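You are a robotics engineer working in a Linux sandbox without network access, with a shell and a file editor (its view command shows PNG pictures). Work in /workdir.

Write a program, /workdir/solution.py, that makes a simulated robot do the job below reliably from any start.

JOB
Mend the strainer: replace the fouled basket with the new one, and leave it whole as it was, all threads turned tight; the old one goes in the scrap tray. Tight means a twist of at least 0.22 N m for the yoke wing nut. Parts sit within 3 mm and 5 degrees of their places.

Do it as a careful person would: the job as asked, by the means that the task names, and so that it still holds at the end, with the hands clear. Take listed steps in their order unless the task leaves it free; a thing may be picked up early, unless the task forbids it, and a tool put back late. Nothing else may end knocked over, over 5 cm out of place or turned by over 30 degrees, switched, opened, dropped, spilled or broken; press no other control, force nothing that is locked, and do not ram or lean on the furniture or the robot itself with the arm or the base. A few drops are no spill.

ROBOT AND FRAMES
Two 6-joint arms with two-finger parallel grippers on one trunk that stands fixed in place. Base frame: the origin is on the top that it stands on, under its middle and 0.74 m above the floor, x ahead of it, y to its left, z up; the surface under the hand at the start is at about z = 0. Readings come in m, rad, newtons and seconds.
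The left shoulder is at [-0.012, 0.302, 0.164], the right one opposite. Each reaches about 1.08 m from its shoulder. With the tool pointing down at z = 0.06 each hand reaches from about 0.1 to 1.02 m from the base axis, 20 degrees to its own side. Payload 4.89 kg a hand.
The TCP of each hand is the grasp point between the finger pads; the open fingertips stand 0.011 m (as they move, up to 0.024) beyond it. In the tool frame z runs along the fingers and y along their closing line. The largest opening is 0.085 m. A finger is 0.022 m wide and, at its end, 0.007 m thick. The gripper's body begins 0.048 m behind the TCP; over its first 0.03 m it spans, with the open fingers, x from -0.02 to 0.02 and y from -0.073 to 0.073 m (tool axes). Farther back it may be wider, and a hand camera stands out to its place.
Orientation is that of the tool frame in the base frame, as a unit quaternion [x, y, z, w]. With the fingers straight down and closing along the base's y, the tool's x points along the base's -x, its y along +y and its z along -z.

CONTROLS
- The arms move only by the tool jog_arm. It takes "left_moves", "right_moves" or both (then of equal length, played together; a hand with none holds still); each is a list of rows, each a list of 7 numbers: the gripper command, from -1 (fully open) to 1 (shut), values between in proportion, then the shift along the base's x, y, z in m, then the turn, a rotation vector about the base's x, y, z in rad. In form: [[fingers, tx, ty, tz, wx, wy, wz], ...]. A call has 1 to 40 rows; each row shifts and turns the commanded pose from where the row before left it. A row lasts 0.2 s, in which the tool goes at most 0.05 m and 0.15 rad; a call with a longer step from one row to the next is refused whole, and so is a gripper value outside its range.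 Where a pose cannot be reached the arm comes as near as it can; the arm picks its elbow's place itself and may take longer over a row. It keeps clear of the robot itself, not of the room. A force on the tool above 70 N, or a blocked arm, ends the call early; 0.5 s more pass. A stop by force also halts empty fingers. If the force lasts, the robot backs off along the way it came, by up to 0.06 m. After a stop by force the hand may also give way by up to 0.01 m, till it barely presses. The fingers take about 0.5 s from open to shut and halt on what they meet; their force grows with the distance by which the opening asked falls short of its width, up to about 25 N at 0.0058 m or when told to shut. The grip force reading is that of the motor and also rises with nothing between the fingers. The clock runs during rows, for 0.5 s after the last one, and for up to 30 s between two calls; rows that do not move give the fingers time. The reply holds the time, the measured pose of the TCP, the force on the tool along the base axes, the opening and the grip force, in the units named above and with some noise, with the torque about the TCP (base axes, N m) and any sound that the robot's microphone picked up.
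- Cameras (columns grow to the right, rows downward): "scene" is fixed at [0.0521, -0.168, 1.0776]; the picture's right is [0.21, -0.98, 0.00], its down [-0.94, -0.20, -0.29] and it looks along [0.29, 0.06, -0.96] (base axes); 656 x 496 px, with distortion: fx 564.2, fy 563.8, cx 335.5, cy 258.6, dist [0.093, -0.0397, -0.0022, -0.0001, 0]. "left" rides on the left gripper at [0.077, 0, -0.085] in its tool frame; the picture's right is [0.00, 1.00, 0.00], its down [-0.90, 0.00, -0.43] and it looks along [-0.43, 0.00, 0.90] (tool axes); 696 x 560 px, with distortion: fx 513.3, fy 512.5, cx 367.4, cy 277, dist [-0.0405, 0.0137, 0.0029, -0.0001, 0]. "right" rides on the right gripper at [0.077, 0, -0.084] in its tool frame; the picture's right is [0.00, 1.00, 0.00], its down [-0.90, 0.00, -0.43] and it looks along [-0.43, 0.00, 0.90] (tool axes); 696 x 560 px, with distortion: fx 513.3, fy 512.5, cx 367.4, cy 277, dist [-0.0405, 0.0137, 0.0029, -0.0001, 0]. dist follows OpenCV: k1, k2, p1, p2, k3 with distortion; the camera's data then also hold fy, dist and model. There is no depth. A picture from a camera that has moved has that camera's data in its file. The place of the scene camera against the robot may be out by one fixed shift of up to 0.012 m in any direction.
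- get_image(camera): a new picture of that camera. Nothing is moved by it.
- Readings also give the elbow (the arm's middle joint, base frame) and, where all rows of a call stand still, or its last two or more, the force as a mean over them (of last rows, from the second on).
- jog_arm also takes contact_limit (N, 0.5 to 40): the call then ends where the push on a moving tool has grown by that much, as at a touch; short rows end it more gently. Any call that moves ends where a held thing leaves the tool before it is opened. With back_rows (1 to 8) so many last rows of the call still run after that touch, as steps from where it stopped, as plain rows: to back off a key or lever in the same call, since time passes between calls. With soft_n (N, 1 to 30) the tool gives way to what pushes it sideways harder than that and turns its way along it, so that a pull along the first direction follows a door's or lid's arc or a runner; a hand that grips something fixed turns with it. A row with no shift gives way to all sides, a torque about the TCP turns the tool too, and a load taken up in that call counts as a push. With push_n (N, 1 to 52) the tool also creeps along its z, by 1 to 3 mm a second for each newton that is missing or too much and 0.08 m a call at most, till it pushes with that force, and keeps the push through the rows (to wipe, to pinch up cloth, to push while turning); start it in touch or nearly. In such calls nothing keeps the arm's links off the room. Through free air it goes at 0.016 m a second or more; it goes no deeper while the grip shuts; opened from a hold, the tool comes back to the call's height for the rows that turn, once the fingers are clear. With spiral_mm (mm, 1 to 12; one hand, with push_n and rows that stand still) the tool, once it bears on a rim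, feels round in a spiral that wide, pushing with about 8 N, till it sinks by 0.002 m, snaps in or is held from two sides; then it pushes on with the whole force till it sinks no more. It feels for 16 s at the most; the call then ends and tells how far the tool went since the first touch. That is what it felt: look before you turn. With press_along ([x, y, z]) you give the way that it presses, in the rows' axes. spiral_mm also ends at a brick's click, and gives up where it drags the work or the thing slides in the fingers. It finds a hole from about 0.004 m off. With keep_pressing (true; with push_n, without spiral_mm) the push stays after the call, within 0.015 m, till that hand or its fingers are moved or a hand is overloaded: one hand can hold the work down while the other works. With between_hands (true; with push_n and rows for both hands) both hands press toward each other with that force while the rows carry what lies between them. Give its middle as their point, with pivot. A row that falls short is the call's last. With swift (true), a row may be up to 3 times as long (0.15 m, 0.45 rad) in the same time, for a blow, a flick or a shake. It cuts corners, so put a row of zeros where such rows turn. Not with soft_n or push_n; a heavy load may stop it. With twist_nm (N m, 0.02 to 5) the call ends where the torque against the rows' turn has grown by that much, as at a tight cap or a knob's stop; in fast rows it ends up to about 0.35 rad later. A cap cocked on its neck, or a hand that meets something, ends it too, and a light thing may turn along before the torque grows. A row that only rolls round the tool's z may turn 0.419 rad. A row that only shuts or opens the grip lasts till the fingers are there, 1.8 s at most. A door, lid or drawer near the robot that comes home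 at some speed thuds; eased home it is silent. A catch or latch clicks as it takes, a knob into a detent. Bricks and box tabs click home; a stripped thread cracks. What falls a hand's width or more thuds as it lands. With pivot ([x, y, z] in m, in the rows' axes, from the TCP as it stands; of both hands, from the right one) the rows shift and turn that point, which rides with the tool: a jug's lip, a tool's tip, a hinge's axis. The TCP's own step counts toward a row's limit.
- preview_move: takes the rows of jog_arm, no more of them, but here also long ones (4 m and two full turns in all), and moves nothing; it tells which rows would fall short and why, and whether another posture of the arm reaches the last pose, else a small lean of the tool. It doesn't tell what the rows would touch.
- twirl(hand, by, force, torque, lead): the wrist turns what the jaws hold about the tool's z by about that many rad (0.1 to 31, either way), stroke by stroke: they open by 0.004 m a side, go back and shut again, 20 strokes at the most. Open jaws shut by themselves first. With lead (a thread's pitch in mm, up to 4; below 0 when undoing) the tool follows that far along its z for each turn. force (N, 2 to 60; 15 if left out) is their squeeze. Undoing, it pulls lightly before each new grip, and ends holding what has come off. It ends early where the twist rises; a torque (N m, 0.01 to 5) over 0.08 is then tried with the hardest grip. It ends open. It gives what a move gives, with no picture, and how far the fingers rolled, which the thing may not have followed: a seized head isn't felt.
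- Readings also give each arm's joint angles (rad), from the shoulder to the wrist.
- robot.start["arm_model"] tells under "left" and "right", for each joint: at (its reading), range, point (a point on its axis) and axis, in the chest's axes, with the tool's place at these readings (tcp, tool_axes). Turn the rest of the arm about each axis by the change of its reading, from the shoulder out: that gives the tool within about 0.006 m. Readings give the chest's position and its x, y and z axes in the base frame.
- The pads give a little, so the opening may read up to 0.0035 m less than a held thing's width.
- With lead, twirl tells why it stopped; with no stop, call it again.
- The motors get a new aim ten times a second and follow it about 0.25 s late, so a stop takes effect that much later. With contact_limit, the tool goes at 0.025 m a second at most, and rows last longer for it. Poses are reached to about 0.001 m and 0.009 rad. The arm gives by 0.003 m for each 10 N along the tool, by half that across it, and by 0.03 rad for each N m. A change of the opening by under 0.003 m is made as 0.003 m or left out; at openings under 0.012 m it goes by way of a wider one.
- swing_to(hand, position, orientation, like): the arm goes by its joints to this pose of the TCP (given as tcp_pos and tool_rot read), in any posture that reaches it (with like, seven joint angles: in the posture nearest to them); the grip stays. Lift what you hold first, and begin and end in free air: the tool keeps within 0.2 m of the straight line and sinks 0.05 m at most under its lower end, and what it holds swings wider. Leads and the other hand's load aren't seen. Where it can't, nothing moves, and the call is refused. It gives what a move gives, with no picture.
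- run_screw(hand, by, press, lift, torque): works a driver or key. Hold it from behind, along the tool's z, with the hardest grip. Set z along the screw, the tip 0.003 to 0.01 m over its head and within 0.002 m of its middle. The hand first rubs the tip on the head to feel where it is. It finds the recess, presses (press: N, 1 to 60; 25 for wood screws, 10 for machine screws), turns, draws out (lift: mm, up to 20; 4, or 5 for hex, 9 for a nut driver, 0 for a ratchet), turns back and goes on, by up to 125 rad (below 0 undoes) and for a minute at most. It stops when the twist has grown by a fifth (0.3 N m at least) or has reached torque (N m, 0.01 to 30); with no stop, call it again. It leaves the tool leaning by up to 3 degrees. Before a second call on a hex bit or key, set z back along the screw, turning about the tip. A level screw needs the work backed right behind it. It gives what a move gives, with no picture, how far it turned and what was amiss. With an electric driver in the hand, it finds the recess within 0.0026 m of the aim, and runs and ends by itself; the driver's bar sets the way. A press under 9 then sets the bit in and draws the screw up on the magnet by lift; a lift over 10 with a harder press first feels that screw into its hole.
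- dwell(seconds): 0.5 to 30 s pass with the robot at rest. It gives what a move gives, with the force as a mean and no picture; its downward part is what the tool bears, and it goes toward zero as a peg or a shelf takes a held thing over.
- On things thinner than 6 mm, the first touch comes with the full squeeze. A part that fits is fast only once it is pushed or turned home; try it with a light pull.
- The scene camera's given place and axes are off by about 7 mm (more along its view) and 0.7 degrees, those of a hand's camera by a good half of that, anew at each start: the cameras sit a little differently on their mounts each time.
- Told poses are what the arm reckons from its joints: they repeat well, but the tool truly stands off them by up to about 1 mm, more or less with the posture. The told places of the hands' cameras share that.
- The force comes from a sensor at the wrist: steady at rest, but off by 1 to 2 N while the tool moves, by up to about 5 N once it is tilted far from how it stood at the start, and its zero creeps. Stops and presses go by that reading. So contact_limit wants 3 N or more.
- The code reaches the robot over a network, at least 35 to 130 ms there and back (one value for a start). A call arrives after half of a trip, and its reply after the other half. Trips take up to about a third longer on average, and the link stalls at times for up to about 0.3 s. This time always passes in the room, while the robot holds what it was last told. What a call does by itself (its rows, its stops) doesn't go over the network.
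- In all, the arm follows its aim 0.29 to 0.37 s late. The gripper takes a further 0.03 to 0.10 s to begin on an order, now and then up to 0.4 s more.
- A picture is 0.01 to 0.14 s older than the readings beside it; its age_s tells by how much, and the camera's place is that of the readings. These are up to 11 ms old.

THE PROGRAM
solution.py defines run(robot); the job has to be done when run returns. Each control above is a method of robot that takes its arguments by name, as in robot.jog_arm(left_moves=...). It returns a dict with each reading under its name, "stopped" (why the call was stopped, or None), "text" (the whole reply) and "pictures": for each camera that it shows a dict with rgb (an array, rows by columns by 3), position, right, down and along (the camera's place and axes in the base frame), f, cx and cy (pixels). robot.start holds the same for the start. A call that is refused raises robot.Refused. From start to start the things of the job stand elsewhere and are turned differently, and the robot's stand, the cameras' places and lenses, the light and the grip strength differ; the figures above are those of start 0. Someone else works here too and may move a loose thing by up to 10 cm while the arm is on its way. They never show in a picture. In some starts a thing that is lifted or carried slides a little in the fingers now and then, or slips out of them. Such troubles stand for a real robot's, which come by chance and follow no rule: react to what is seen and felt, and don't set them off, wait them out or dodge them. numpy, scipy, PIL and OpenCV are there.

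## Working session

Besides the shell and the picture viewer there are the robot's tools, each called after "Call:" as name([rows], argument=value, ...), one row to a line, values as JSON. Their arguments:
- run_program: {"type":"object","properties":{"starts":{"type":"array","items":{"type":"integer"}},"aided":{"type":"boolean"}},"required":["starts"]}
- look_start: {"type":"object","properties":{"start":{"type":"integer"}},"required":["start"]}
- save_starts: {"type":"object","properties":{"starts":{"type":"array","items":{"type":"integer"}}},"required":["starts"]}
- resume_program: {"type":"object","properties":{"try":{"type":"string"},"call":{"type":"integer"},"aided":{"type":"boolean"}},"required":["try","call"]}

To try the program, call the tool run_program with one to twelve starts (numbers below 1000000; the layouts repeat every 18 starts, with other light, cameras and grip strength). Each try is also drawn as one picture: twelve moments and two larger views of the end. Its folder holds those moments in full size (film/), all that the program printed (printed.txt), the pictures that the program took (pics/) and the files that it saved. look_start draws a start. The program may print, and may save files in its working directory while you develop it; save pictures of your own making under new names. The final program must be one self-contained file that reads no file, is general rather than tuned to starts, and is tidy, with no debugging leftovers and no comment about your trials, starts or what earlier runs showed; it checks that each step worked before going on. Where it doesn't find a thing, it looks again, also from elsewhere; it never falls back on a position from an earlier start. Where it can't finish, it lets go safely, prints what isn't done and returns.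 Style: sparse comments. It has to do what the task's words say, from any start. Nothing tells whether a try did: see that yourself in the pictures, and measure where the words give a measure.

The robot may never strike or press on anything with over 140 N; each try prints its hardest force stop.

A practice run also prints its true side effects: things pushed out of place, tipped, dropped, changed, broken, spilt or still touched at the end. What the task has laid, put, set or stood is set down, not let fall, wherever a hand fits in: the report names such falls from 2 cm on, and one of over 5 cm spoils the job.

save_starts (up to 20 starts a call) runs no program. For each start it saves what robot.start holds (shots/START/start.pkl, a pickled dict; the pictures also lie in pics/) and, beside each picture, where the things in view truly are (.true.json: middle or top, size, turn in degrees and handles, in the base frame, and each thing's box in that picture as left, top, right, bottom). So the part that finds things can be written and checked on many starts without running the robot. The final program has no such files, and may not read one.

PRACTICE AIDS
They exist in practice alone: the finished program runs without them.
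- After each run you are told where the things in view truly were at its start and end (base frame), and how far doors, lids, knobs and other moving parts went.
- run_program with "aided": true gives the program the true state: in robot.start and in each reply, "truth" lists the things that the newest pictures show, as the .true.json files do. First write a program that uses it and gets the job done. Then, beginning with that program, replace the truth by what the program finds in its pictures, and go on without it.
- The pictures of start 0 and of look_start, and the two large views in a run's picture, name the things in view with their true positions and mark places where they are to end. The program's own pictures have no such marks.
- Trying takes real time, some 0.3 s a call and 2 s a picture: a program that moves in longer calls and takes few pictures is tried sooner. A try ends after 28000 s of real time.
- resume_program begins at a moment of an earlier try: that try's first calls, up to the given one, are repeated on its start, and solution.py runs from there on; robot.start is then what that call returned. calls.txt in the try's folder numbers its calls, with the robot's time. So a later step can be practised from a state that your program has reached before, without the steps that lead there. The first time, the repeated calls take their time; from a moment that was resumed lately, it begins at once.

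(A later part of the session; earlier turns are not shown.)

```bash
cd /workdir; cat > dev/t30.py <<'E'
import sys, glob, numpy as np
from PIL import Image
rows=[]
for r in sys.argv[1:]:
    f=sorted(glob.glob(f'/workdir/runs/{r}/pics/*_right.png'), key=lambda s:int(s.split('/')[-1].split('_')[0]))
    ims=[np.array(Image.open(x).convert('RGB').resize((464,373))) for x in (f[-4],f[-3],f[-1])]
    rows.append(np.vstack(ims))
n=len(rows)
Image.fromarray(np.hstack(rows)).save('/workdir/pics/a.png')
E
python3 dev/t30.py 032_start162 032_start164 032_start166; cp pics/a.png pics/a1.png; python3 dev/t30.py 032_start168 032_start170 032_start172; cp pics/a.png pics/a2.png; cat src/a_vision.py | sed -n 1,448p
```

```text
"""Mends the strainer: opens it, swaps the basket, closes it and tightens both wing nuts.

The right hand does the work. Every part is located by fitting its shape to the hand camera's pictures.
"""
from collections import namedtuple
from functools import cache, cached_property
from itertools import product

import cv2
import numpy as np
from scipy.spatial import ConvexHull
from scipy.spatial.transform import Rotation as Rot

MM = 0.001
PI = np.pi
UP = np.array([0.0, 0.0, 1.0])
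DOWN = np.diag([-1.0, 1.0, -1.0])
TABLE, STEEL, BRONZE, BRASS, RED, GRIME = range(6)


def turn(*vector):
    return Rot.from_rotvec(np.ravel(vector)).as_matrix()


def rotvec(matrix):
    return Rot.from_matrix(matrix).as_rotvec()


def wrap(angle, period=2 * PI):
    return (angle + period / 2) % period - period / 2


def heading(vector):
    return np.arctan2(vector[..., 1], vector[..., 0])


def norm(vector):
    return np.linalg.norm(vector, axis=-1)


def unit(vector):
    return vector / norm(vector)


def spread(weights, count):
    """Indices drawn evenly in proportion to the weights."""
    total = np.cumsum(weights)
    return np.searchsorted(total, (np.arange(count) + 0.5) / count * total[-1])


# ---------------------------------------------------------------- shapes (mm)

def lathe(*profile, x=0.0, sides=48):
    a = np.arange(sides) * 2 * PI / sides
    return np.vstack([np.c_[x + r * np.cos(a), r * np.sin(a), np.full(sides, z)] for r, z in profile])


def box(xs, ys, zs):
    return np.array([(x, y, z) for x in xs for y in ys for z in zs], float)


class Shape:
    """Convex solids, as (colour, corners), with points sampled on their edges and faces.

    rings are further edges (x, radius, z, facing up or down); hidden solids only block the view."""

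    def __init__(self, solids=(), rings=(), hidden=(), step=2.0):
        self.solids = solids
        edges, planes, skin, colours = [], [], [np.zeros((0, 3))], []
        rng = np.random.default_rng(0)
        for i, (colour, corners) in enumerate([*solids, *((None, h) for h in hidden)]):
            hull = ConvexHull(corners)
            planes.append(np.unique(hull.equations.round(5), axis=0) * [1, 1, 1, MM])
            normals = hull.equations[:, :3]
            for face, corner in np.argwhere(hull.neighbors > np.arange(len(normals))[:, None]):
                pair = normals[[face, hull.neighbors[face, corner]]]
                if i < len(solids) and pair[0] @ pair[1] < 0.9999:
                    edges.append([*corners[np.delete(hull.simplices[face], corner)], *pair])
            if colour is not None:
                faces = corners[hull.simplices]
                area = norm(np.cross(faces[:, 1] - faces[:, 0], faces[:, 2] - faces[:, 0]))
                faces = faces[spread(area, int(hull.area / (3 * step) ** 2) + 1)]
                skin.append((faces * rng.dirichlet([1, 1, 1], len(faces))[..., None]).sum(1))
                colours += [colour] * len(faces)
        for x, radius, z, facing in rings:
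            ring = lathe((radius, z), x=x)
            edges += [[a, b, facing * UP, facing * UP] for a, b in zip(ring, np.roll(ring, 1, 0))]
        self.corners = np.vstack([*(corners for _, corners in solids), *hidden]) * MM
        self.middle = (self.corners.min(0) + self.corners.max(0)) / 2
        self.planes = np.vstack(planes)
        self.first_plane = np.cumsum([0] + [len(p) for p in planes[:-1]])
        self.skin, self.colours = np.vstack(skin) * MM, np.array(colours, int)
        a, b, n1, n2 = np.reshape(edges, (-1, 4, 3)).transpose(1, 0, 2)
        length = norm(b - a)
        count = np.maximum(1, np.round(length / step)).astype(int)
        edge = np.repeat(np.arange(len(a)), count)
        along = (np.arange(len(edge)) - (np.cumsum(count) - count)[edge] + 0.5) / count[edge]
        self.points = (a[edge] + (b - a)[edge] * along[:, None]) * MM
        self.strokes = ((b - a) / count[:, None])[edge] * MM
        self.faces = np.stack([n1[edge], n2[edge]])
        bend = (n1 * n2).sum(1)
        self.sharp = ((bend < 0.9) | (bend > 0.9999))[edge]

    def blocks(self, eye, points):
        """Which rays from the eye to the points pass through the shape, in its own frame."""
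        start = self.planes[:, :3] @ eye + self.planes[:, 3] + 0.15 * MM
        slope = (points - eye) @ self.planes[:, :3].T + 1e-12
        t = -start / slope
        enter = np.maximum.reduceat(np.where(slope < 0, t, 0), self.first_plane, axis=1)
        leave = np.minimum.reduceat(np.where(slope > 0, t, 1), self.first_plane, axis=1)
        return (enter < np.minimum(leave, 1)).any(1)


class Body:
    """A shape at a pose. play: how far a fit may shift (m) and turn (rad) it along the axes."""

    def __init__(self, shape, p, R=np.eye(3), play=np.zeros(6), axes=np.eye(3)):
        self.shape, self.p, self.R = shape, np.array(p, float), np.array(R)
        self.play, self.axes = np.array(play, float), axes
        self.score = self.outline = self.seen = 0.0

    @property
    def yaw(self):
        return heading(self.R[:, 0])

    @property
    def middle(self):
        return self.world(self.shape.middle)

    @property
    def tilt(self):
        return np.arccos(np.clip(self.R[2, 2], -1, 1))

    @property
    def corners(self):
        return self.world(self.shape.corners)

    @property
    def bottom(self):
        return self.corners[:, 2].min()

    def world(self, points):
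        return np.asarray(points) @ self.R.T + self.p

    def local(self, points):
        return (np.asarray(points) - self.p) @ self.R

    def moved(self, shift=0.0, spin=np.eye(3)):
        """A copy, turned about its middle and shifted."""
        R = spin @ self.R
        return Body(self.shape, self.middle + shift - R @ self.shape.middle, R, self.play, self.axes)

    def resting(self, spot):
        """A copy that rests on a spot."""
        return self.moved(spot - np.r_[self.middle[:2], self.bottom])

    def gaps(self, points):
        """How far each point is from the body, at least."""
        heights = self.local(points) @ self.shape.planes[:, :3].T + self.shape.planes[:, 3]
        return np.maximum.reduceat(heights, self.shape.first_plane, axis=-1).min(-1)


STUD_X, STUD_TOP = 58, 188
WING = np.array([(x, y, z) for y in (-2.3, 2.3)
                 for x, z in ((7, 1.5), (19.3, 10.4), (20.8, 19), (18.1, 23), (12.5, 23), (7, 12))])
NUT = Shape([(BRASS, lathe((9, 0), (9, 11.7))), (BRASS, WING), (BRASS, WING * [-1, 1, 1])],
            [(0, 4.4, 11.7, 1), (0, 4.4, 0, -1)], step=1.0)
YOKE = Shape([(STEEL, box((-72, 72), (-11, 11), (0, 11.8)))],
             [(x, 5.1, z, facing) for x in (-STUD_X, STUD_X) for z, facing in ((11.8, 1), (0, -1))], step=1.5)
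LID = Shape([(BRONZE, lathe((44, 6), (44, 12.5))), (BRONZE, lathe((24, 35), (24, 38.5), (22.6, 40)))],
            hidden=[lathe((22, 12), (22, 35), sides=16), lathe((30.5, 0), (30.5, 6), sides=16)])
TAB = box((-13, 13), (-3.6, 3.6), (90, 120.7))
BASKET = Shape([(STEEL, lathe((28.3, 0), (28.3, 85))), (STEEL, lathe((28.8, 85), (28.8, 90))), (STEEL, TAB),
                (None, box((-26, 26), (-4, 4), (88, 90)))], [(0, 26, 90, 1)])
FOULED = Shape([(colour and GRIME, corners) for colour, corners in BASKET.solids], [(0, 26, 90, 1)])
STUD = Shape([(None, lathe((4, 159), (4, STUD_TOP - 1), (3.1, STUD_TOP), sides=24))], step=1.0)
POT = Shape([(None, box((-100, 100), (-65, 65), (0, 12))), (BRONZE, lathe((50, 12), (50, 20.5))),
             (BRONZE, lathe((44.2, 113.5), (44.2, 124.6)))]
            + [(None, corners + [x, 0, 0]) for x in (-STUD_X, STUD_X)
               for corners in (STUD.solids[0][1], lathe((7, 110), (7, 159), sides=24))],
            [(0, 32, 124.6, 1)],
            [lathe((37, 20), (37, 114), sides=16), box((-85, 85), (-13, 13), (45, 110))], step=3.0)
BORE = Shape(hidden=[box((32, 44), (-12, 12), (20, 124.6)) @ turn(0, 0, a) for a in np.arange(12) * PI / 6])
TRAY = Shape([(RED, box((-85, 85), (-75, 75), (0, 30)))], step=4.0)
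TRAY_WALLS = Shape(hidden=[corners * side for side in ([1, 1, 1], [-1, -1, 1]) for corners in (
    box((80, 85), (-75, 75), (0, 30)), box((-85, 85), (70, 75), (0, 30)))])
UNSEEN_CORNER = Shape(hidden=[box((-160, 100), (-900, -650), (0, 240))])
MAST = Shape(hidden=[lathe((85, 0), (85, 140), (40, 400), sides=12)])
STRAINER = Shape([*POT.solids, *((colour, corners + [x, 0, z]) for shape, x, z in (
    (LID, 0, 119), (YOKE, 0, 159), (NUT, STUD_X, 171), (NUT, -STUD_X, 171)) for colour, corners in shape.solids)],
    hidden=[lathe((37, 20), (37, 114), sides=16)], step=3.0)


def fingertip(width):
    """How far the fingers reach beyond the TCP at this opening."""
    return np.interp(width, [0.020, 0.042, 0.060, 0.085], [0.0245, 0.0227, 0.0195, 0.011])


@cache
def fingers(width):
    y, tip = width / 2 / MM, fingertip(width) / MM
    finger = [box((-11.5, 11.5), (y - 0.3, y + 8.5), (tip - 39, tip + 0.5)),
              np.vstack([box((-10, 10), (y + 7, y + 13), [tip - 5]),
                         box((-16, 16), (y + 5, y + 22), (tip - 38, tip - 60))]),
              np.vstack([box((-21, 21), (y + 4, y + 22), [tip - 42]),
                         box((-21, 21), (y / 2 + 4, y / 2 + 55), [-65])])]
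    return Shape([(None, corners * [1, side, 1]) for corners in finger for side in (1, -1)], step=8.0)


# ---------------------------------------------------------------- seeing

class Camera:
    """What is learnt about the hand camera: the error of its told place, and the table's colour in it.

    error rides with the camera; bias is fixed in the base frame."""

    def __init__(self):
        self.error, self.bias = np.zeros(6), np.zeros(3)
        self.table = None


class View:
    def __init__(self, picture, camera, hand):
        self.camera, self.hand, self.rgb = camera, hand, picture['rgb']
        self.told_p = np.array(picture['position'])
        self.told_R = turn(rotvec(np.column_stack([picture[axis] for axis in ('right', 'down', 'along')])))
        self.focal = np.array([picture['f'], picture.get('fy', picture['f'])])
        self.centre = np.array([picture['cx'], picture['cy']])
        self.dist = np.array(picture.get('dist', np.zeros(5)), float)
        self.size = np.array(self.rgb.shape[1::-1])
        r, g, b = cv2.split(self.rgb.astype(np.float32) * np.float32(120 / max(np.median(self.rgb), 20)))
        layers = [cv2.GaussianBlur(c, (0, 0), blur) for c, blur in (((r + g + b) / 3, 0.7), (r - b, 1), (r - g, 1))]
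        self.gradient = [cv2.merge([cv2.Scharr(c, cv2.CV_32F, dx, 1 - dx, scale=1 / 32) for c in layers])
                         for dx in (1, 0)]
        r, g, b = cv2.split(np.log(cv2.GaussianBlur(self.rgb.astype(np.float32), (0, 0), 1.5) + 6))
        self.chroma = np.dstack([r - b, r - g])

    @property
    def p(self):
        return self.told_p - self.camera.bias + self.told_R @ self.camera.error[:3]

    @property
    def R(self):
        return self.told_R @ turn(self.camera.error[3:])

    @cached_property
    def colours(self):
        """One mask for each of the named colours, judged against the table's."""
        warm, red = np.moveaxis(self.chroma - self.camera.table, 2, 0)
        grey = self.rgb.mean(2)
        return np.stack([(abs(warm) < 0.13) & (abs(red) < 0.06),
                         (warm < -0.09) & (warm > -0.55),
                         (warm > 0.25) & (red > 0.28 * warm) & (red < 0.65 * warm),
                         (warm > 0.3) & (red < 0.4 * warm),
                         (red > 0.35) & (red > 0.8 * warm),
                         (warm > -0.3) & (red < 0.4) & (grey < 0.63 * np.percentile(grey, 80))])

    @cached_property
    def clutter(self):
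        """Where the picture does not look like bare table."""
        edge = np.hypot(*(gradient[..., 0] for gradient in self.gradient)) > 8
        return cv2.blur((edge | ~self.colours[TABLE]).astype(np.float32), (13, 13)) > 0.35

    @cached_property
    def lines(self):
        """For eight directions, whether an edge with that normal runs near each pixel."""
        maps = []
        for a in np.arange(8) * PI / 8:
            strength, aligned = across(*self.gradient, np.float32(np.cos(a)), np.float32(np.sin(a)))
            maps.append(cv2.dilate(clearness(strength, aligned), np.ones((5, 5))))
        return np.stack([cv2.blur(maps[i] * (1 - 0.6 * maps[i - 4]), (5, 5)) for i in range(8)])

    def project(self, points):
        c = (points - self.p) @ self.R
        x, y = np.moveaxis(np.clip(c[..., :2] / np.maximum(c[..., 2:], 0.01), -1.2, 1.2), -1, 0)
        k1, k2, p1, p2, k3 = self.dist
        r2 = x * x + y * y
        radial = 1 + r2 * (k1 + r2 * (k2 + r2 * k3))
        return self.centre + self.focal * np.stack([x * radial + 2 * p1 * x * y + p2 * (r2 + 2 * x * x),
                                                    y * radial + 2 * p2 * x * y + p1 * (r2 + 2 * y * y)], -1)

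    def inside(self, pixels):
        return ((pixels > 4) & (pixels < self.size - 5)).all(-1)

    def sample(self, maps, layers, pixels, outside=0.0):
        x, y = np.moveaxis(np.clip(pixels + 0.5, 0, self.size - 1).astype(int), -1, 0)
        return np.where(self.inside(pixels), maps[layers, y, x], outside)

    def visible(self, points, bodies):
        """Indices of the points that none of the bodies hides."""
        index = np.arange(len(points))
        for body in bodies:
            index = index[~body.shape.blocks(body.local(self.p), body.local(points[index]))]
        return index

    def edges(self, body, others):
        """The body's unhidden edge points: own coordinates, pixel, normal in the picture, length in pixels."""
        shape = body.shape
        front = ((body.local(self.p) - shape.points) * shape.faces).sum(2) > 0
        index = np.flatnonzero((front[0] != front[1]) | (shape.sharp & front[0]))
        index = index[self.visible(body.world(shape.points[index]), {body, *others})]
        points = shape.points[index]
        pixels = self.project(body.world(points))
        stroke = self.project(body.world(points + shape.strokes[index])) - pixels
        length = norm(stroke) + 1e-9
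        return points, pixels, stroke[:, ::-1] * [1, -1] / length[:, None], length

    def match(self, pixels, normals, reach):
        """Offset along each normal to the picture's edges near it, and how sure that is."""
        t = np.arange(-int(2.5 * reach + 2), int(2.5 * reach + 2) + 1)
        at = (pixels[:, None] + normals[:, None] * t[:, None]).astype(np.float32)
        strength, aligned = across(*(cv2.remap(g, at, None, cv2.INTER_CUBIC) for g in self.gradient),
                                   normals[:, :1, None], normals[:, 1:, None])
        left, mid, right = strength[:, :-2], strength[:, 1:-1], strength[:, 2:]
        peak = (mid > left) & (mid >= right)
        offset = t[1:-1] + 0.5 * peak * (left - right) / np.minimum(left - 2 * mid + right, -1e-6)
        weight = peak * clearness(mid, aligned[:, 1:-1]) * np.exp(-0.5 * (offset / reach) ** 2)
        return (weight * offset).sum(1) / (weight.sum(1) + 1e-6), weight.max(1)

    def likeness(self, body, shifts):
        """A rough measure of how well the body's edges fit at each of these shifts."""
        points, _, normals, length = self.edges(body, [])
        bins = np.round(heading(normals) * 8 / PI).astype(int) % 8
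        return self.sample(self.lines, bins, self.project(body.world(points) + shifts[:, None]), 0.15) @ length

    def tint(self, body, others=()):
        """The share of the body's visible surface that has the right colour."""
        points = body.world(body.shape.skin)
        index = self.visible(points, {body, self.hand, *others})
        pixels = self.project(points[index])
        return self.sample(self.colours, body.shape.colours[index], pixels).sum() / (self.inside(pixels).sum() + 2)


def across(gx, gy, nx, ny):
    """The colour gradient along a normal, and the share of the whole gradient that this is."""
    square = ((gx * nx + gy * ny) ** 2).sum(-1)
    return np.sqrt(square), square / ((gx * gx + gy * gy).sum(-1) + 1e-6)


def clearness(strength, aligned):
    return strength ** 2 / (strength ** 2 + 16) * aligned ** 4


def refine(views, bodies, others=(), reach=5.0, camera_play=np.zeros(6)):
    """Fits the bodies, and with camera_play the camera's error, to the edges in the views."""
    camera = views[0].camera
    play = np.concatenate([*(body.play for body in bodies), camera_play])
    free = np.flatnonzero(play)
    moved = np.zeros(len(play))
    for width in [*np.geomspace(reach, 1, 7), 1, 1]:
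        H, g = np.zeros((len(play), len(play))), np.zeros(len(play))
        for i, body in enumerate(bodies):
            found = body.seen = 0.0
            for view in views:
                edges = view.edges(body, [view.hand, *bodies, *others])
                points, pixels, normals, length = (e[view.inside(edges[1])] for e in edges)
                if len(points) < 3:
                    continue
                offset, sure = view.match(pixels, normals, width)
                c = (body.world(points) - view.p) @ view.R
                pull = normals * view.focal / c[:, 2:]
                pull = np.c_[pull, -(pull * c[:, :2]).sum(1) / c[:, 2]]
                own = pull @ view.R.T @ body.axes
                J = np.zeros((len(points), len(play)))
                J[:, 6 * i:6 * i + 6] = np.c_[own, np.cross((body.world(points) - body.middle) @ body.axes, own)]
                J[:, -6:] = -np.c_[pull, np.cross(c, pull)]
                weight = sure * length / (10 * width ** 2)
                H += J.T @ (J * weight[:, None])
                g += J.T @ (weight * offset)
                found, body.seen = found + sure @ length, body.seen + length.sum()
            body.score = body.outline = found / (body.seen + 40)
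        step = np.zeros(len(play))
        step[free] = np.linalg.solve(H[np.ix_(free, free)] + np.diag(play[free] ** -2),
                                     g[free] - moved[free] / play[free] ** 2)
        moved += step
        camera.error = camera.error + step[-6:]
        for body, change in zip(bodies, step.reshape(-1, 6)):
            better = body.moved(body.axes @ change[:3], turn(body.axes @ change[3:]))
            body.p, body.R = better.p, better.R


def fitted(views, guess, others, reach=4):
    """The guess fitted to the views, with a score that also asks for the right colour."""
    body = guess.moved()
    refine(views, [body], others, reach)
    body.score *= min(1.0, max(view.tint(body, others) for view in views) / 0.7)
    return body


def search(view, guess, radius, sweep, axis=UP, others=()):
    """The body's best fit within a radius of the guess, across the axis, and turned by up to sweep about it."""
    shape = guess.shape
    pixel = max(view.p[2] - guess.middle[2], 0.08) / view.focal[0]
    plane = np.linalg.svd([axis])[2][1:]
    ticks = np.arange(-int(radius / pixel / 4), int(radius / pixel / 4) + 1) * 4 * pixel
    grid = np.stack(np.meshgrid(ticks, ticks), -1).reshape(-1, 2)
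    arm = norm((guess.corners - guess.middle) @ plane.T).max()
    if radius > 0.03:
        # A small thing shows its colour at its middle; a large one may be covered there.
        size, covers = (13, [view.hand, *others]) if arm < 0.1 else (int(0.08 / pixel), [])
        mask = cv2.dilate(view.colours[np.unique(shape.colours)].any(0).astype(np.uint8), np.ones((size, size)))
        grid = grid[view.sample(mask[None], 0, view.project(guess.middle + grid @ plane)) > 0]
        grid = grid[view.visible(guess.middle + grid @ plane, covers)]
    spins = np.linspace(-sweep, sweep, int(2 * sweep * arm / pixel / 7) + 1)
    tiles = np.round(grid / 0.06)
    hits = []
    for tile in np.unique(tiles, axis=0):
        shifts = grid[(tiles == tile).all(1)]
        centre = shifts.mean(0)
        for group in np.array_split(spins, int(sweep / 0.15) + 1):
            if not len(group):
                continue
            body = guess.moved(centre @ plane, turn(axis * group.mean()))
            points, _, normals, length = view.edges(body, others)
            skin = view.visible(body.world(shape.skin), [body, *others])
            if len(points) < 10 or len(skin) < 3:
                continue
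            edge, skin = spread(length, 90), skin[spread(np.ones(len(skin)), 30)]
            points = np.vstack([points[edge], shape.skin[skin]])
            strokes = np.c_[-normals[edge, 1], normals[edge, 0]]
            for spin in group:
                body = guess.moved(centre @ plane, turn(axis * spin))
                at, *nudged = view.project(body.world(points) + np.vstack([np.zeros(3), plane * MM])[:, None])
                pixels = at + np.tensordot(shifts - centre, (nudged - at) / MM, 1)
                roll = (spin - group.mean()) * (axis @ view.R[:, 2])
                bins = np.round((heading(strokes) + PI / 2 + roll) * 8 / PI).astype(int) % 8
                score = (view.sample(view.lines, bins, pixels[:, :90], 0.15).mean(1)
                         * view.sample(view.colours, shape.colours[skin], pixels[:, 90:], 0.4).mean(1))
                hits.append((score.max(), *shifts[score.argmax()], spin))
    hits = np.array(sorted(hits, reverse=True)).reshape(-1, 4)
    fits = []
    while len(hits) and len(fits) < 4:
        fits.append(fitted([view], guess.moved(hits[0, 1:3] @ plane, turn(axis * hits[0, 3])), others))
        hits = hits[norm((hits[:, 1:] - hits[0, 1:]) * [1, 1, arm]) > 16 * pixel]
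    return max(fits, key=merit, default=guess.moved())


def pinpoint(views, guess, others):
    """A fit from the first view, slid along its ray to agree with the other views; tilted if that fits far better."""
    shifts = np.outer(np.arange(-0.04, 0.05, 1.5 * MM), unit(views[0].p - guess.middle))
    level = fitted(views, guess.moved(shifts[sum(view.likeness(guess, shifts) for view in views[1:]).argmax()]), others)
    free = Body(level.shape, level.p, level.R, (0.005, 0.005, 0.005, 0.2, 0.2, 0.2))
    free = fitted(views, fitted(views, free, others, 6), others, 3)
    return free if free.score > 1.12 * level.score else level


def merit(body):
    return body.score * body.seen ** 0.25
```

View /workdir/pics/a1.png

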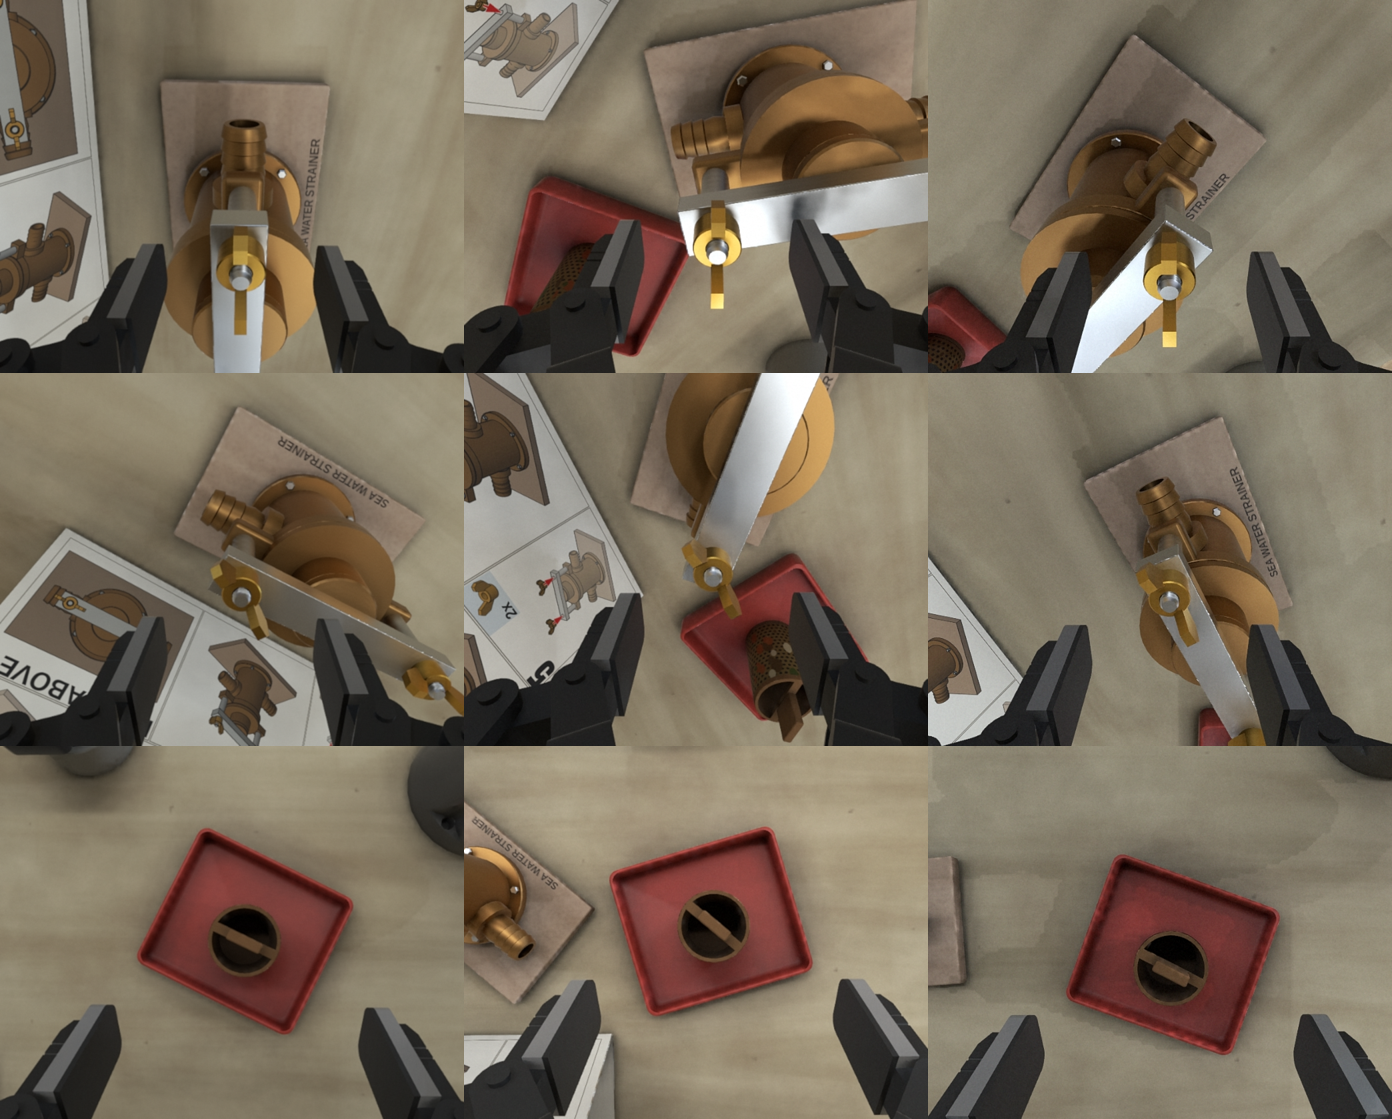

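View /workdir/pics/a2.png

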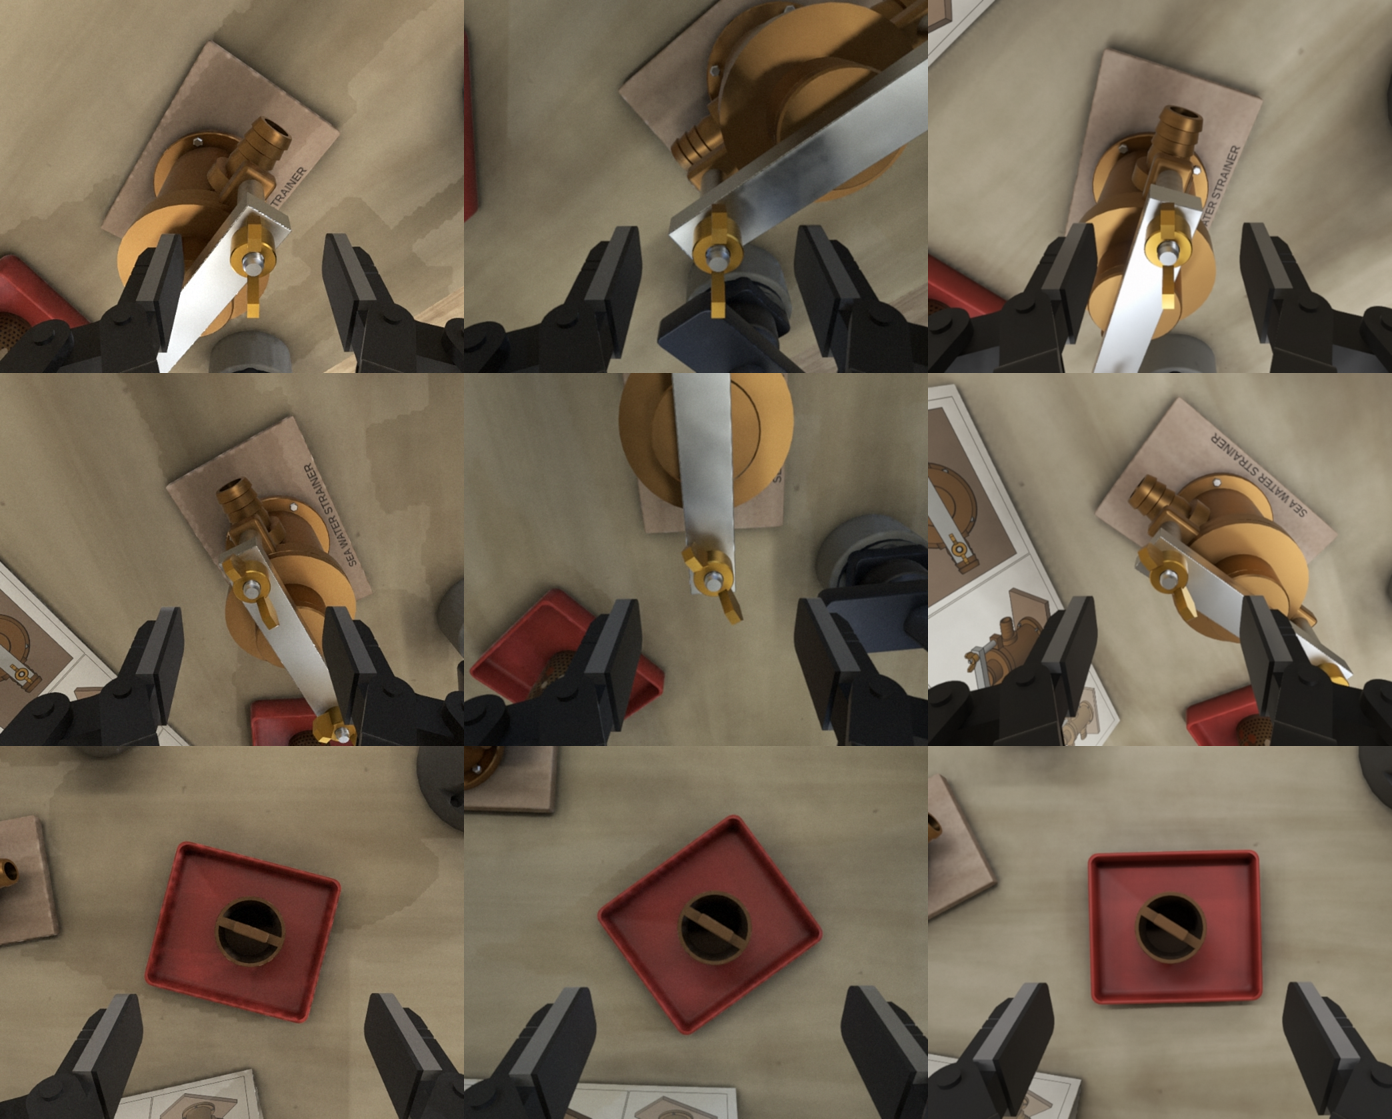

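Call:
run_program(starts=[163,165,167,169,171,173], aided=false)

```text
start 163: the program ran to its end; ended at 809 s after 441 calls; force stops 0; side effects: none; picture: runs/033_start163/film.png
truly, at the start (base frame, m): strainer pot middle [0.263, -0.135, 0.094], turned -54.0 degrees; new basket middle [0.257, -0.354, 0.061], turned 154.0 degrees; strainer lid middle [0.263, -0.135, 0.139], turned -54.0 degrees; clamp yoke middle [0.263, -0.135, 0.165], turned -54.0 degrees; yoke wing nut middle [0.229, -0.088, 0.183], turned -54.0 degrees; yoke wing nut middle [0.298, -0.182, 0.183], turned -54.0 degrees; scrap tray top [0.215, 0.203, 0.004], turned -126.0 degrees; leaflet middle [0.531, -0.145, 0.133], turned -101.0 degrees
truly, at the end (base frame, m): strainer pot middle [0.263, -0.135, 0.094], turned -54.0 degrees; strainer lid middle [0.264, -0.135, 0.139], turned -54.0 degrees; clamp yoke middle [0.264, -0.135, 0.165], turned -54.0 degrees; yoke wing nut middle [0.229, -0.088, 0.183], turned -71.0 degrees; yoke wing nut middle [0.297, -0.182, 0.183], turned 107.0 degrees; fouled basket middle [0.214, 0.201, 0.065], turned 68.0 degrees; scrap tray top [0.215, 0.203, 0.004], turned -126.0 degrees; scrap tray middle [0.215, 0.203, 0.015], turned -126.0 degrees
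install: stopped in row 12 (right hand): the held thing left the tool; the commanded pose is now the measured one

start 165: the program ran to its end; ended at 873 s after 446 calls; force stops 0; side effects: none; picture: runs/033_start165/film.png
truly, at the start (base frame, m): strainer pot middle [0.148, -0.138, 0.094], turned -95.0 degrees; strainer lid middle [0.148, -0.138, 0.139], turned -95.0 degrees; clamp yoke middle [0.148, -0.138, 0.165], turned -95.0 degrees; yoke wing nut middle [0.154, -0.081, 0.183], turned -95.0 degrees; yoke wing nut middle [0.143, -0.196, 0.183], turned -95.0 degrees; scrap tray top [0.181, 0.179, 0.004], turned -102.0 degrees; leaflet middle [0.418, -0.096, 0.133], turned -82.0 degrees
truly, at the end (base frame, m): strainer pot middle [0.149, -0.138, 0.094], turned -96.0 degrees; strainer lid middle [0.149, -0.138, 0.139], turned -98.0 degrees; clamp yoke middle [0.149, -0.138, 0.165], turned -95.0 degrees; yoke wing nut middle [0.154, -0.081, 0.183], turned 134.0 degrees; fouled basket middle [0.184, 0.178, 0.065], turned -96.0 degrees; scrap tray middle [0.181, 0.179, 0.015], turned -102.0 degrees; leaflet middle [0.418, -0.096, 0.133], turned -82.0 degrees
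install: the new basket is not in its place yet

start 167: the program ran to its end; ended at 774 s after 409 calls; force stops 0; side effects: none; picture: runs/033_start167/film.png
truly, at the start (base frame, m): strainer pot middle [0.243, -0.122, 0.094], turned -133.0 degrees; new basket middle [0.341, -0.486, 0.061], turned -50.0 degrees; strainer lid middle [0.243, -0.122, 0.139], turned -133.0 degrees; clamp yoke middle [0.243, -0.122, 0.165], turned -133.0 degrees; yoke wing nut middle [0.283, -0.08, 0.183], turned -133.0 degrees; yoke wing nut middle [0.203, -0.165, 0.183], turned -133.0 degrees; scrap tray top [0.209, 0.154, 0.004], turned -113.0 degrees; leaflet middle [0.629, -0.055, 0.133], turned -92.0 degrees
truly, at the end (base frame, m): strainer pot middle [0.243, -0.122, 0.094], turned -133.0 degrees; strainer lid middle [0.243, -0.123, 0.139], turned -132.0 degrees; clamp yoke middle [0.243, -0.123, 0.165], turned -133.0 degrees; yoke wing nut middle [0.283, -0.08, 0.183], turned -58.0 degrees; yoke wing nut middle [0.203, -0.165, 0.183], turned 99.0 degrees; fouled basket middle [0.21, 0.155, 0.065], turned -134.0 degrees; scrap tray top [0.209, 0.154, 0.004], turned -113.0 degrees; scrap tray middle [0.209, 0.154, 0.015], turned -113.0 degrees

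start 169: the program ran to its end; ended at 916 s after 434 calls; force stops 0; side effects: none; picture: runs/033_start169/film.png
truly, at the start (base frame, m): strainer pot middle [0.087, -0.153, 0.094], turned -166.0 degrees; new basket middle [0.26, -0.342, 0.061], turned 25.0 degrees; strainer lid middle [0.087, -0.152, 0.139], turned -166.0 degrees; clamp yoke middle [0.087, -0.154, 0.165], turned -166.0 degrees; yoke wing nut middle [0.144, -0.139, 0.183], turned -166.0 degrees; yoke wing nut middle [0.031, -0.167, 0.183], turned -166.0 degrees; scrap tray top [0.239, 0.119, 0.004], turned -108.0 degrees; acetone bottle middle [0.522, -0.75, 0.11], turned -110.0 degrees; leaflet middle [0.455, -0.235, 0.133], turned -97.0 degrees
truly, at the end (base frame, m): strainer pot middle [0.087, -0.154, 0.094], turned -166.0 degrees; clamp yoke middle [0.087, -0.153, 0.165], turned -167.0 degrees; yoke wing nut middle [0.144, -0.14, 0.183], turned -48.0 degrees; fouled basket middle [0.236, 0.129, 0.065], turned -137.0 degrees; scrap tray top [0.239, 0.119, 0.004], turned -108.0 degrees; scrap tray middle [0.239, 0.119, 0.015], turned -108.0 degrees
remove: stopped in row 4 (right hand): the held thing left the tool; the commanded pose is now the measured one

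start 171: the program ran to its end; ended at 1020 s after 470 calls; force stops 0; side effects: none; picture: runs/033_start171/film.png
truly, at the start (base frame, m): strainer pot middle [0.366, -0.132, 0.094], turned -70.0 degrees; new basket middle [0.285, -0.414, 0.061], turned 60.0 degrees; strainer lid middle [0.366, -0.132, 0.139], turned -70.0 degrees; clamp yoke middle [0.366, -0.132, 0.165], turned -70.0 degrees; yoke wing nut middle [0.347, -0.077, 0.183], turned -70.0 degrees; yoke wing nut middle [0.386, -0.187, 0.183], turned -70.0 degrees; scrap tray top [0.248, 0.129, 0.004], turned -64.0 degrees; acetone bottle middle [0.672, -0.75, 0.11], turned -110.0 degrees
truly, at the end (base frame, m): strainer pot middle [0.365, -0.133, 0.094], turned -71.0 degrees; strainer lid middle [0.365, -0.133, 0.139], turned -70.0 degrees; clamp yoke middle [0.365, -0.132, 0.165], turned -71.0 degrees; yoke wing nut middle [0.346, -0.078, 0.183], turned 118.0 degrees; yoke wing nut middle [0.384, -0.187, 0.183], turned 94.0 degrees; fouled basket middle [0.254, 0.132, 0.065], turned -100.0 degrees; scrap tray middle [0.248, 0.129, 0.015], turned -64.0 degrees
install: stopped in row 23 (right hand): the held thing left the tool; the commanded pose is now the measured one
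install: the new basket is not in its place yet

start 173: the program ran to its end; ended at 840 s after 428 calls; force stops 0; side effects: none; picture: runs/033_start173/film.png
truly, at the start (base frame, m): strainer pot middle [0.204, -0.165, 0.094], turned -107.0 degrees; new basket middle [0.366, -0.075, 0.061], turned 125.0 degrees; strainer lid middle [0.204, -0.165, 0.139], turned -107.0 degrees; clamp yoke middle [0.204, -0.165, 0.165], turned -107.0 degrees; yoke wing nut middle [0.221, -0.11, 0.183], turned -107.0 degrees; yoke wing nut middle [0.187, -0.221, 0.183], turned -107.0 degrees; scrap tray top [0.36, 0.139, 0.004], turned -93.0 degrees; leaflet middle [0.598, -0.156, 0.133], turned -92.0 degrees
truly, at the end (base frame, m): strainer pot middle [0.204, -0.166, 0.094], turned -107.0 degrees; new basket middle [0.205, -0.165, 0.085], turned -107.0 degrees; strainer lid middle [0.205, -0.165, 0.139], turned -4.0 degrees; clamp yoke middle [0.205, -0.165, 0.165], turned -107.0 degrees; yoke wing nut middle [0.221, -0.11, 0.183], turned 128.0 degrees; yoke wing nut middle [0.187, -0.221, 0.183], turned 101.0 degrees; fouled basket middle [0.355, 0.143, 0.065], turned -137.0 degrees; scrap tray top [0.36, 0.139, 0.004], turned -93.0 degrees; scrap tray middle [0.36, 0.139, 0.015], turned -93.0 degrees; leaflet middle [0.598, -0.156, 0.133], turned -92.0 degrees
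install: the lid has moved
```

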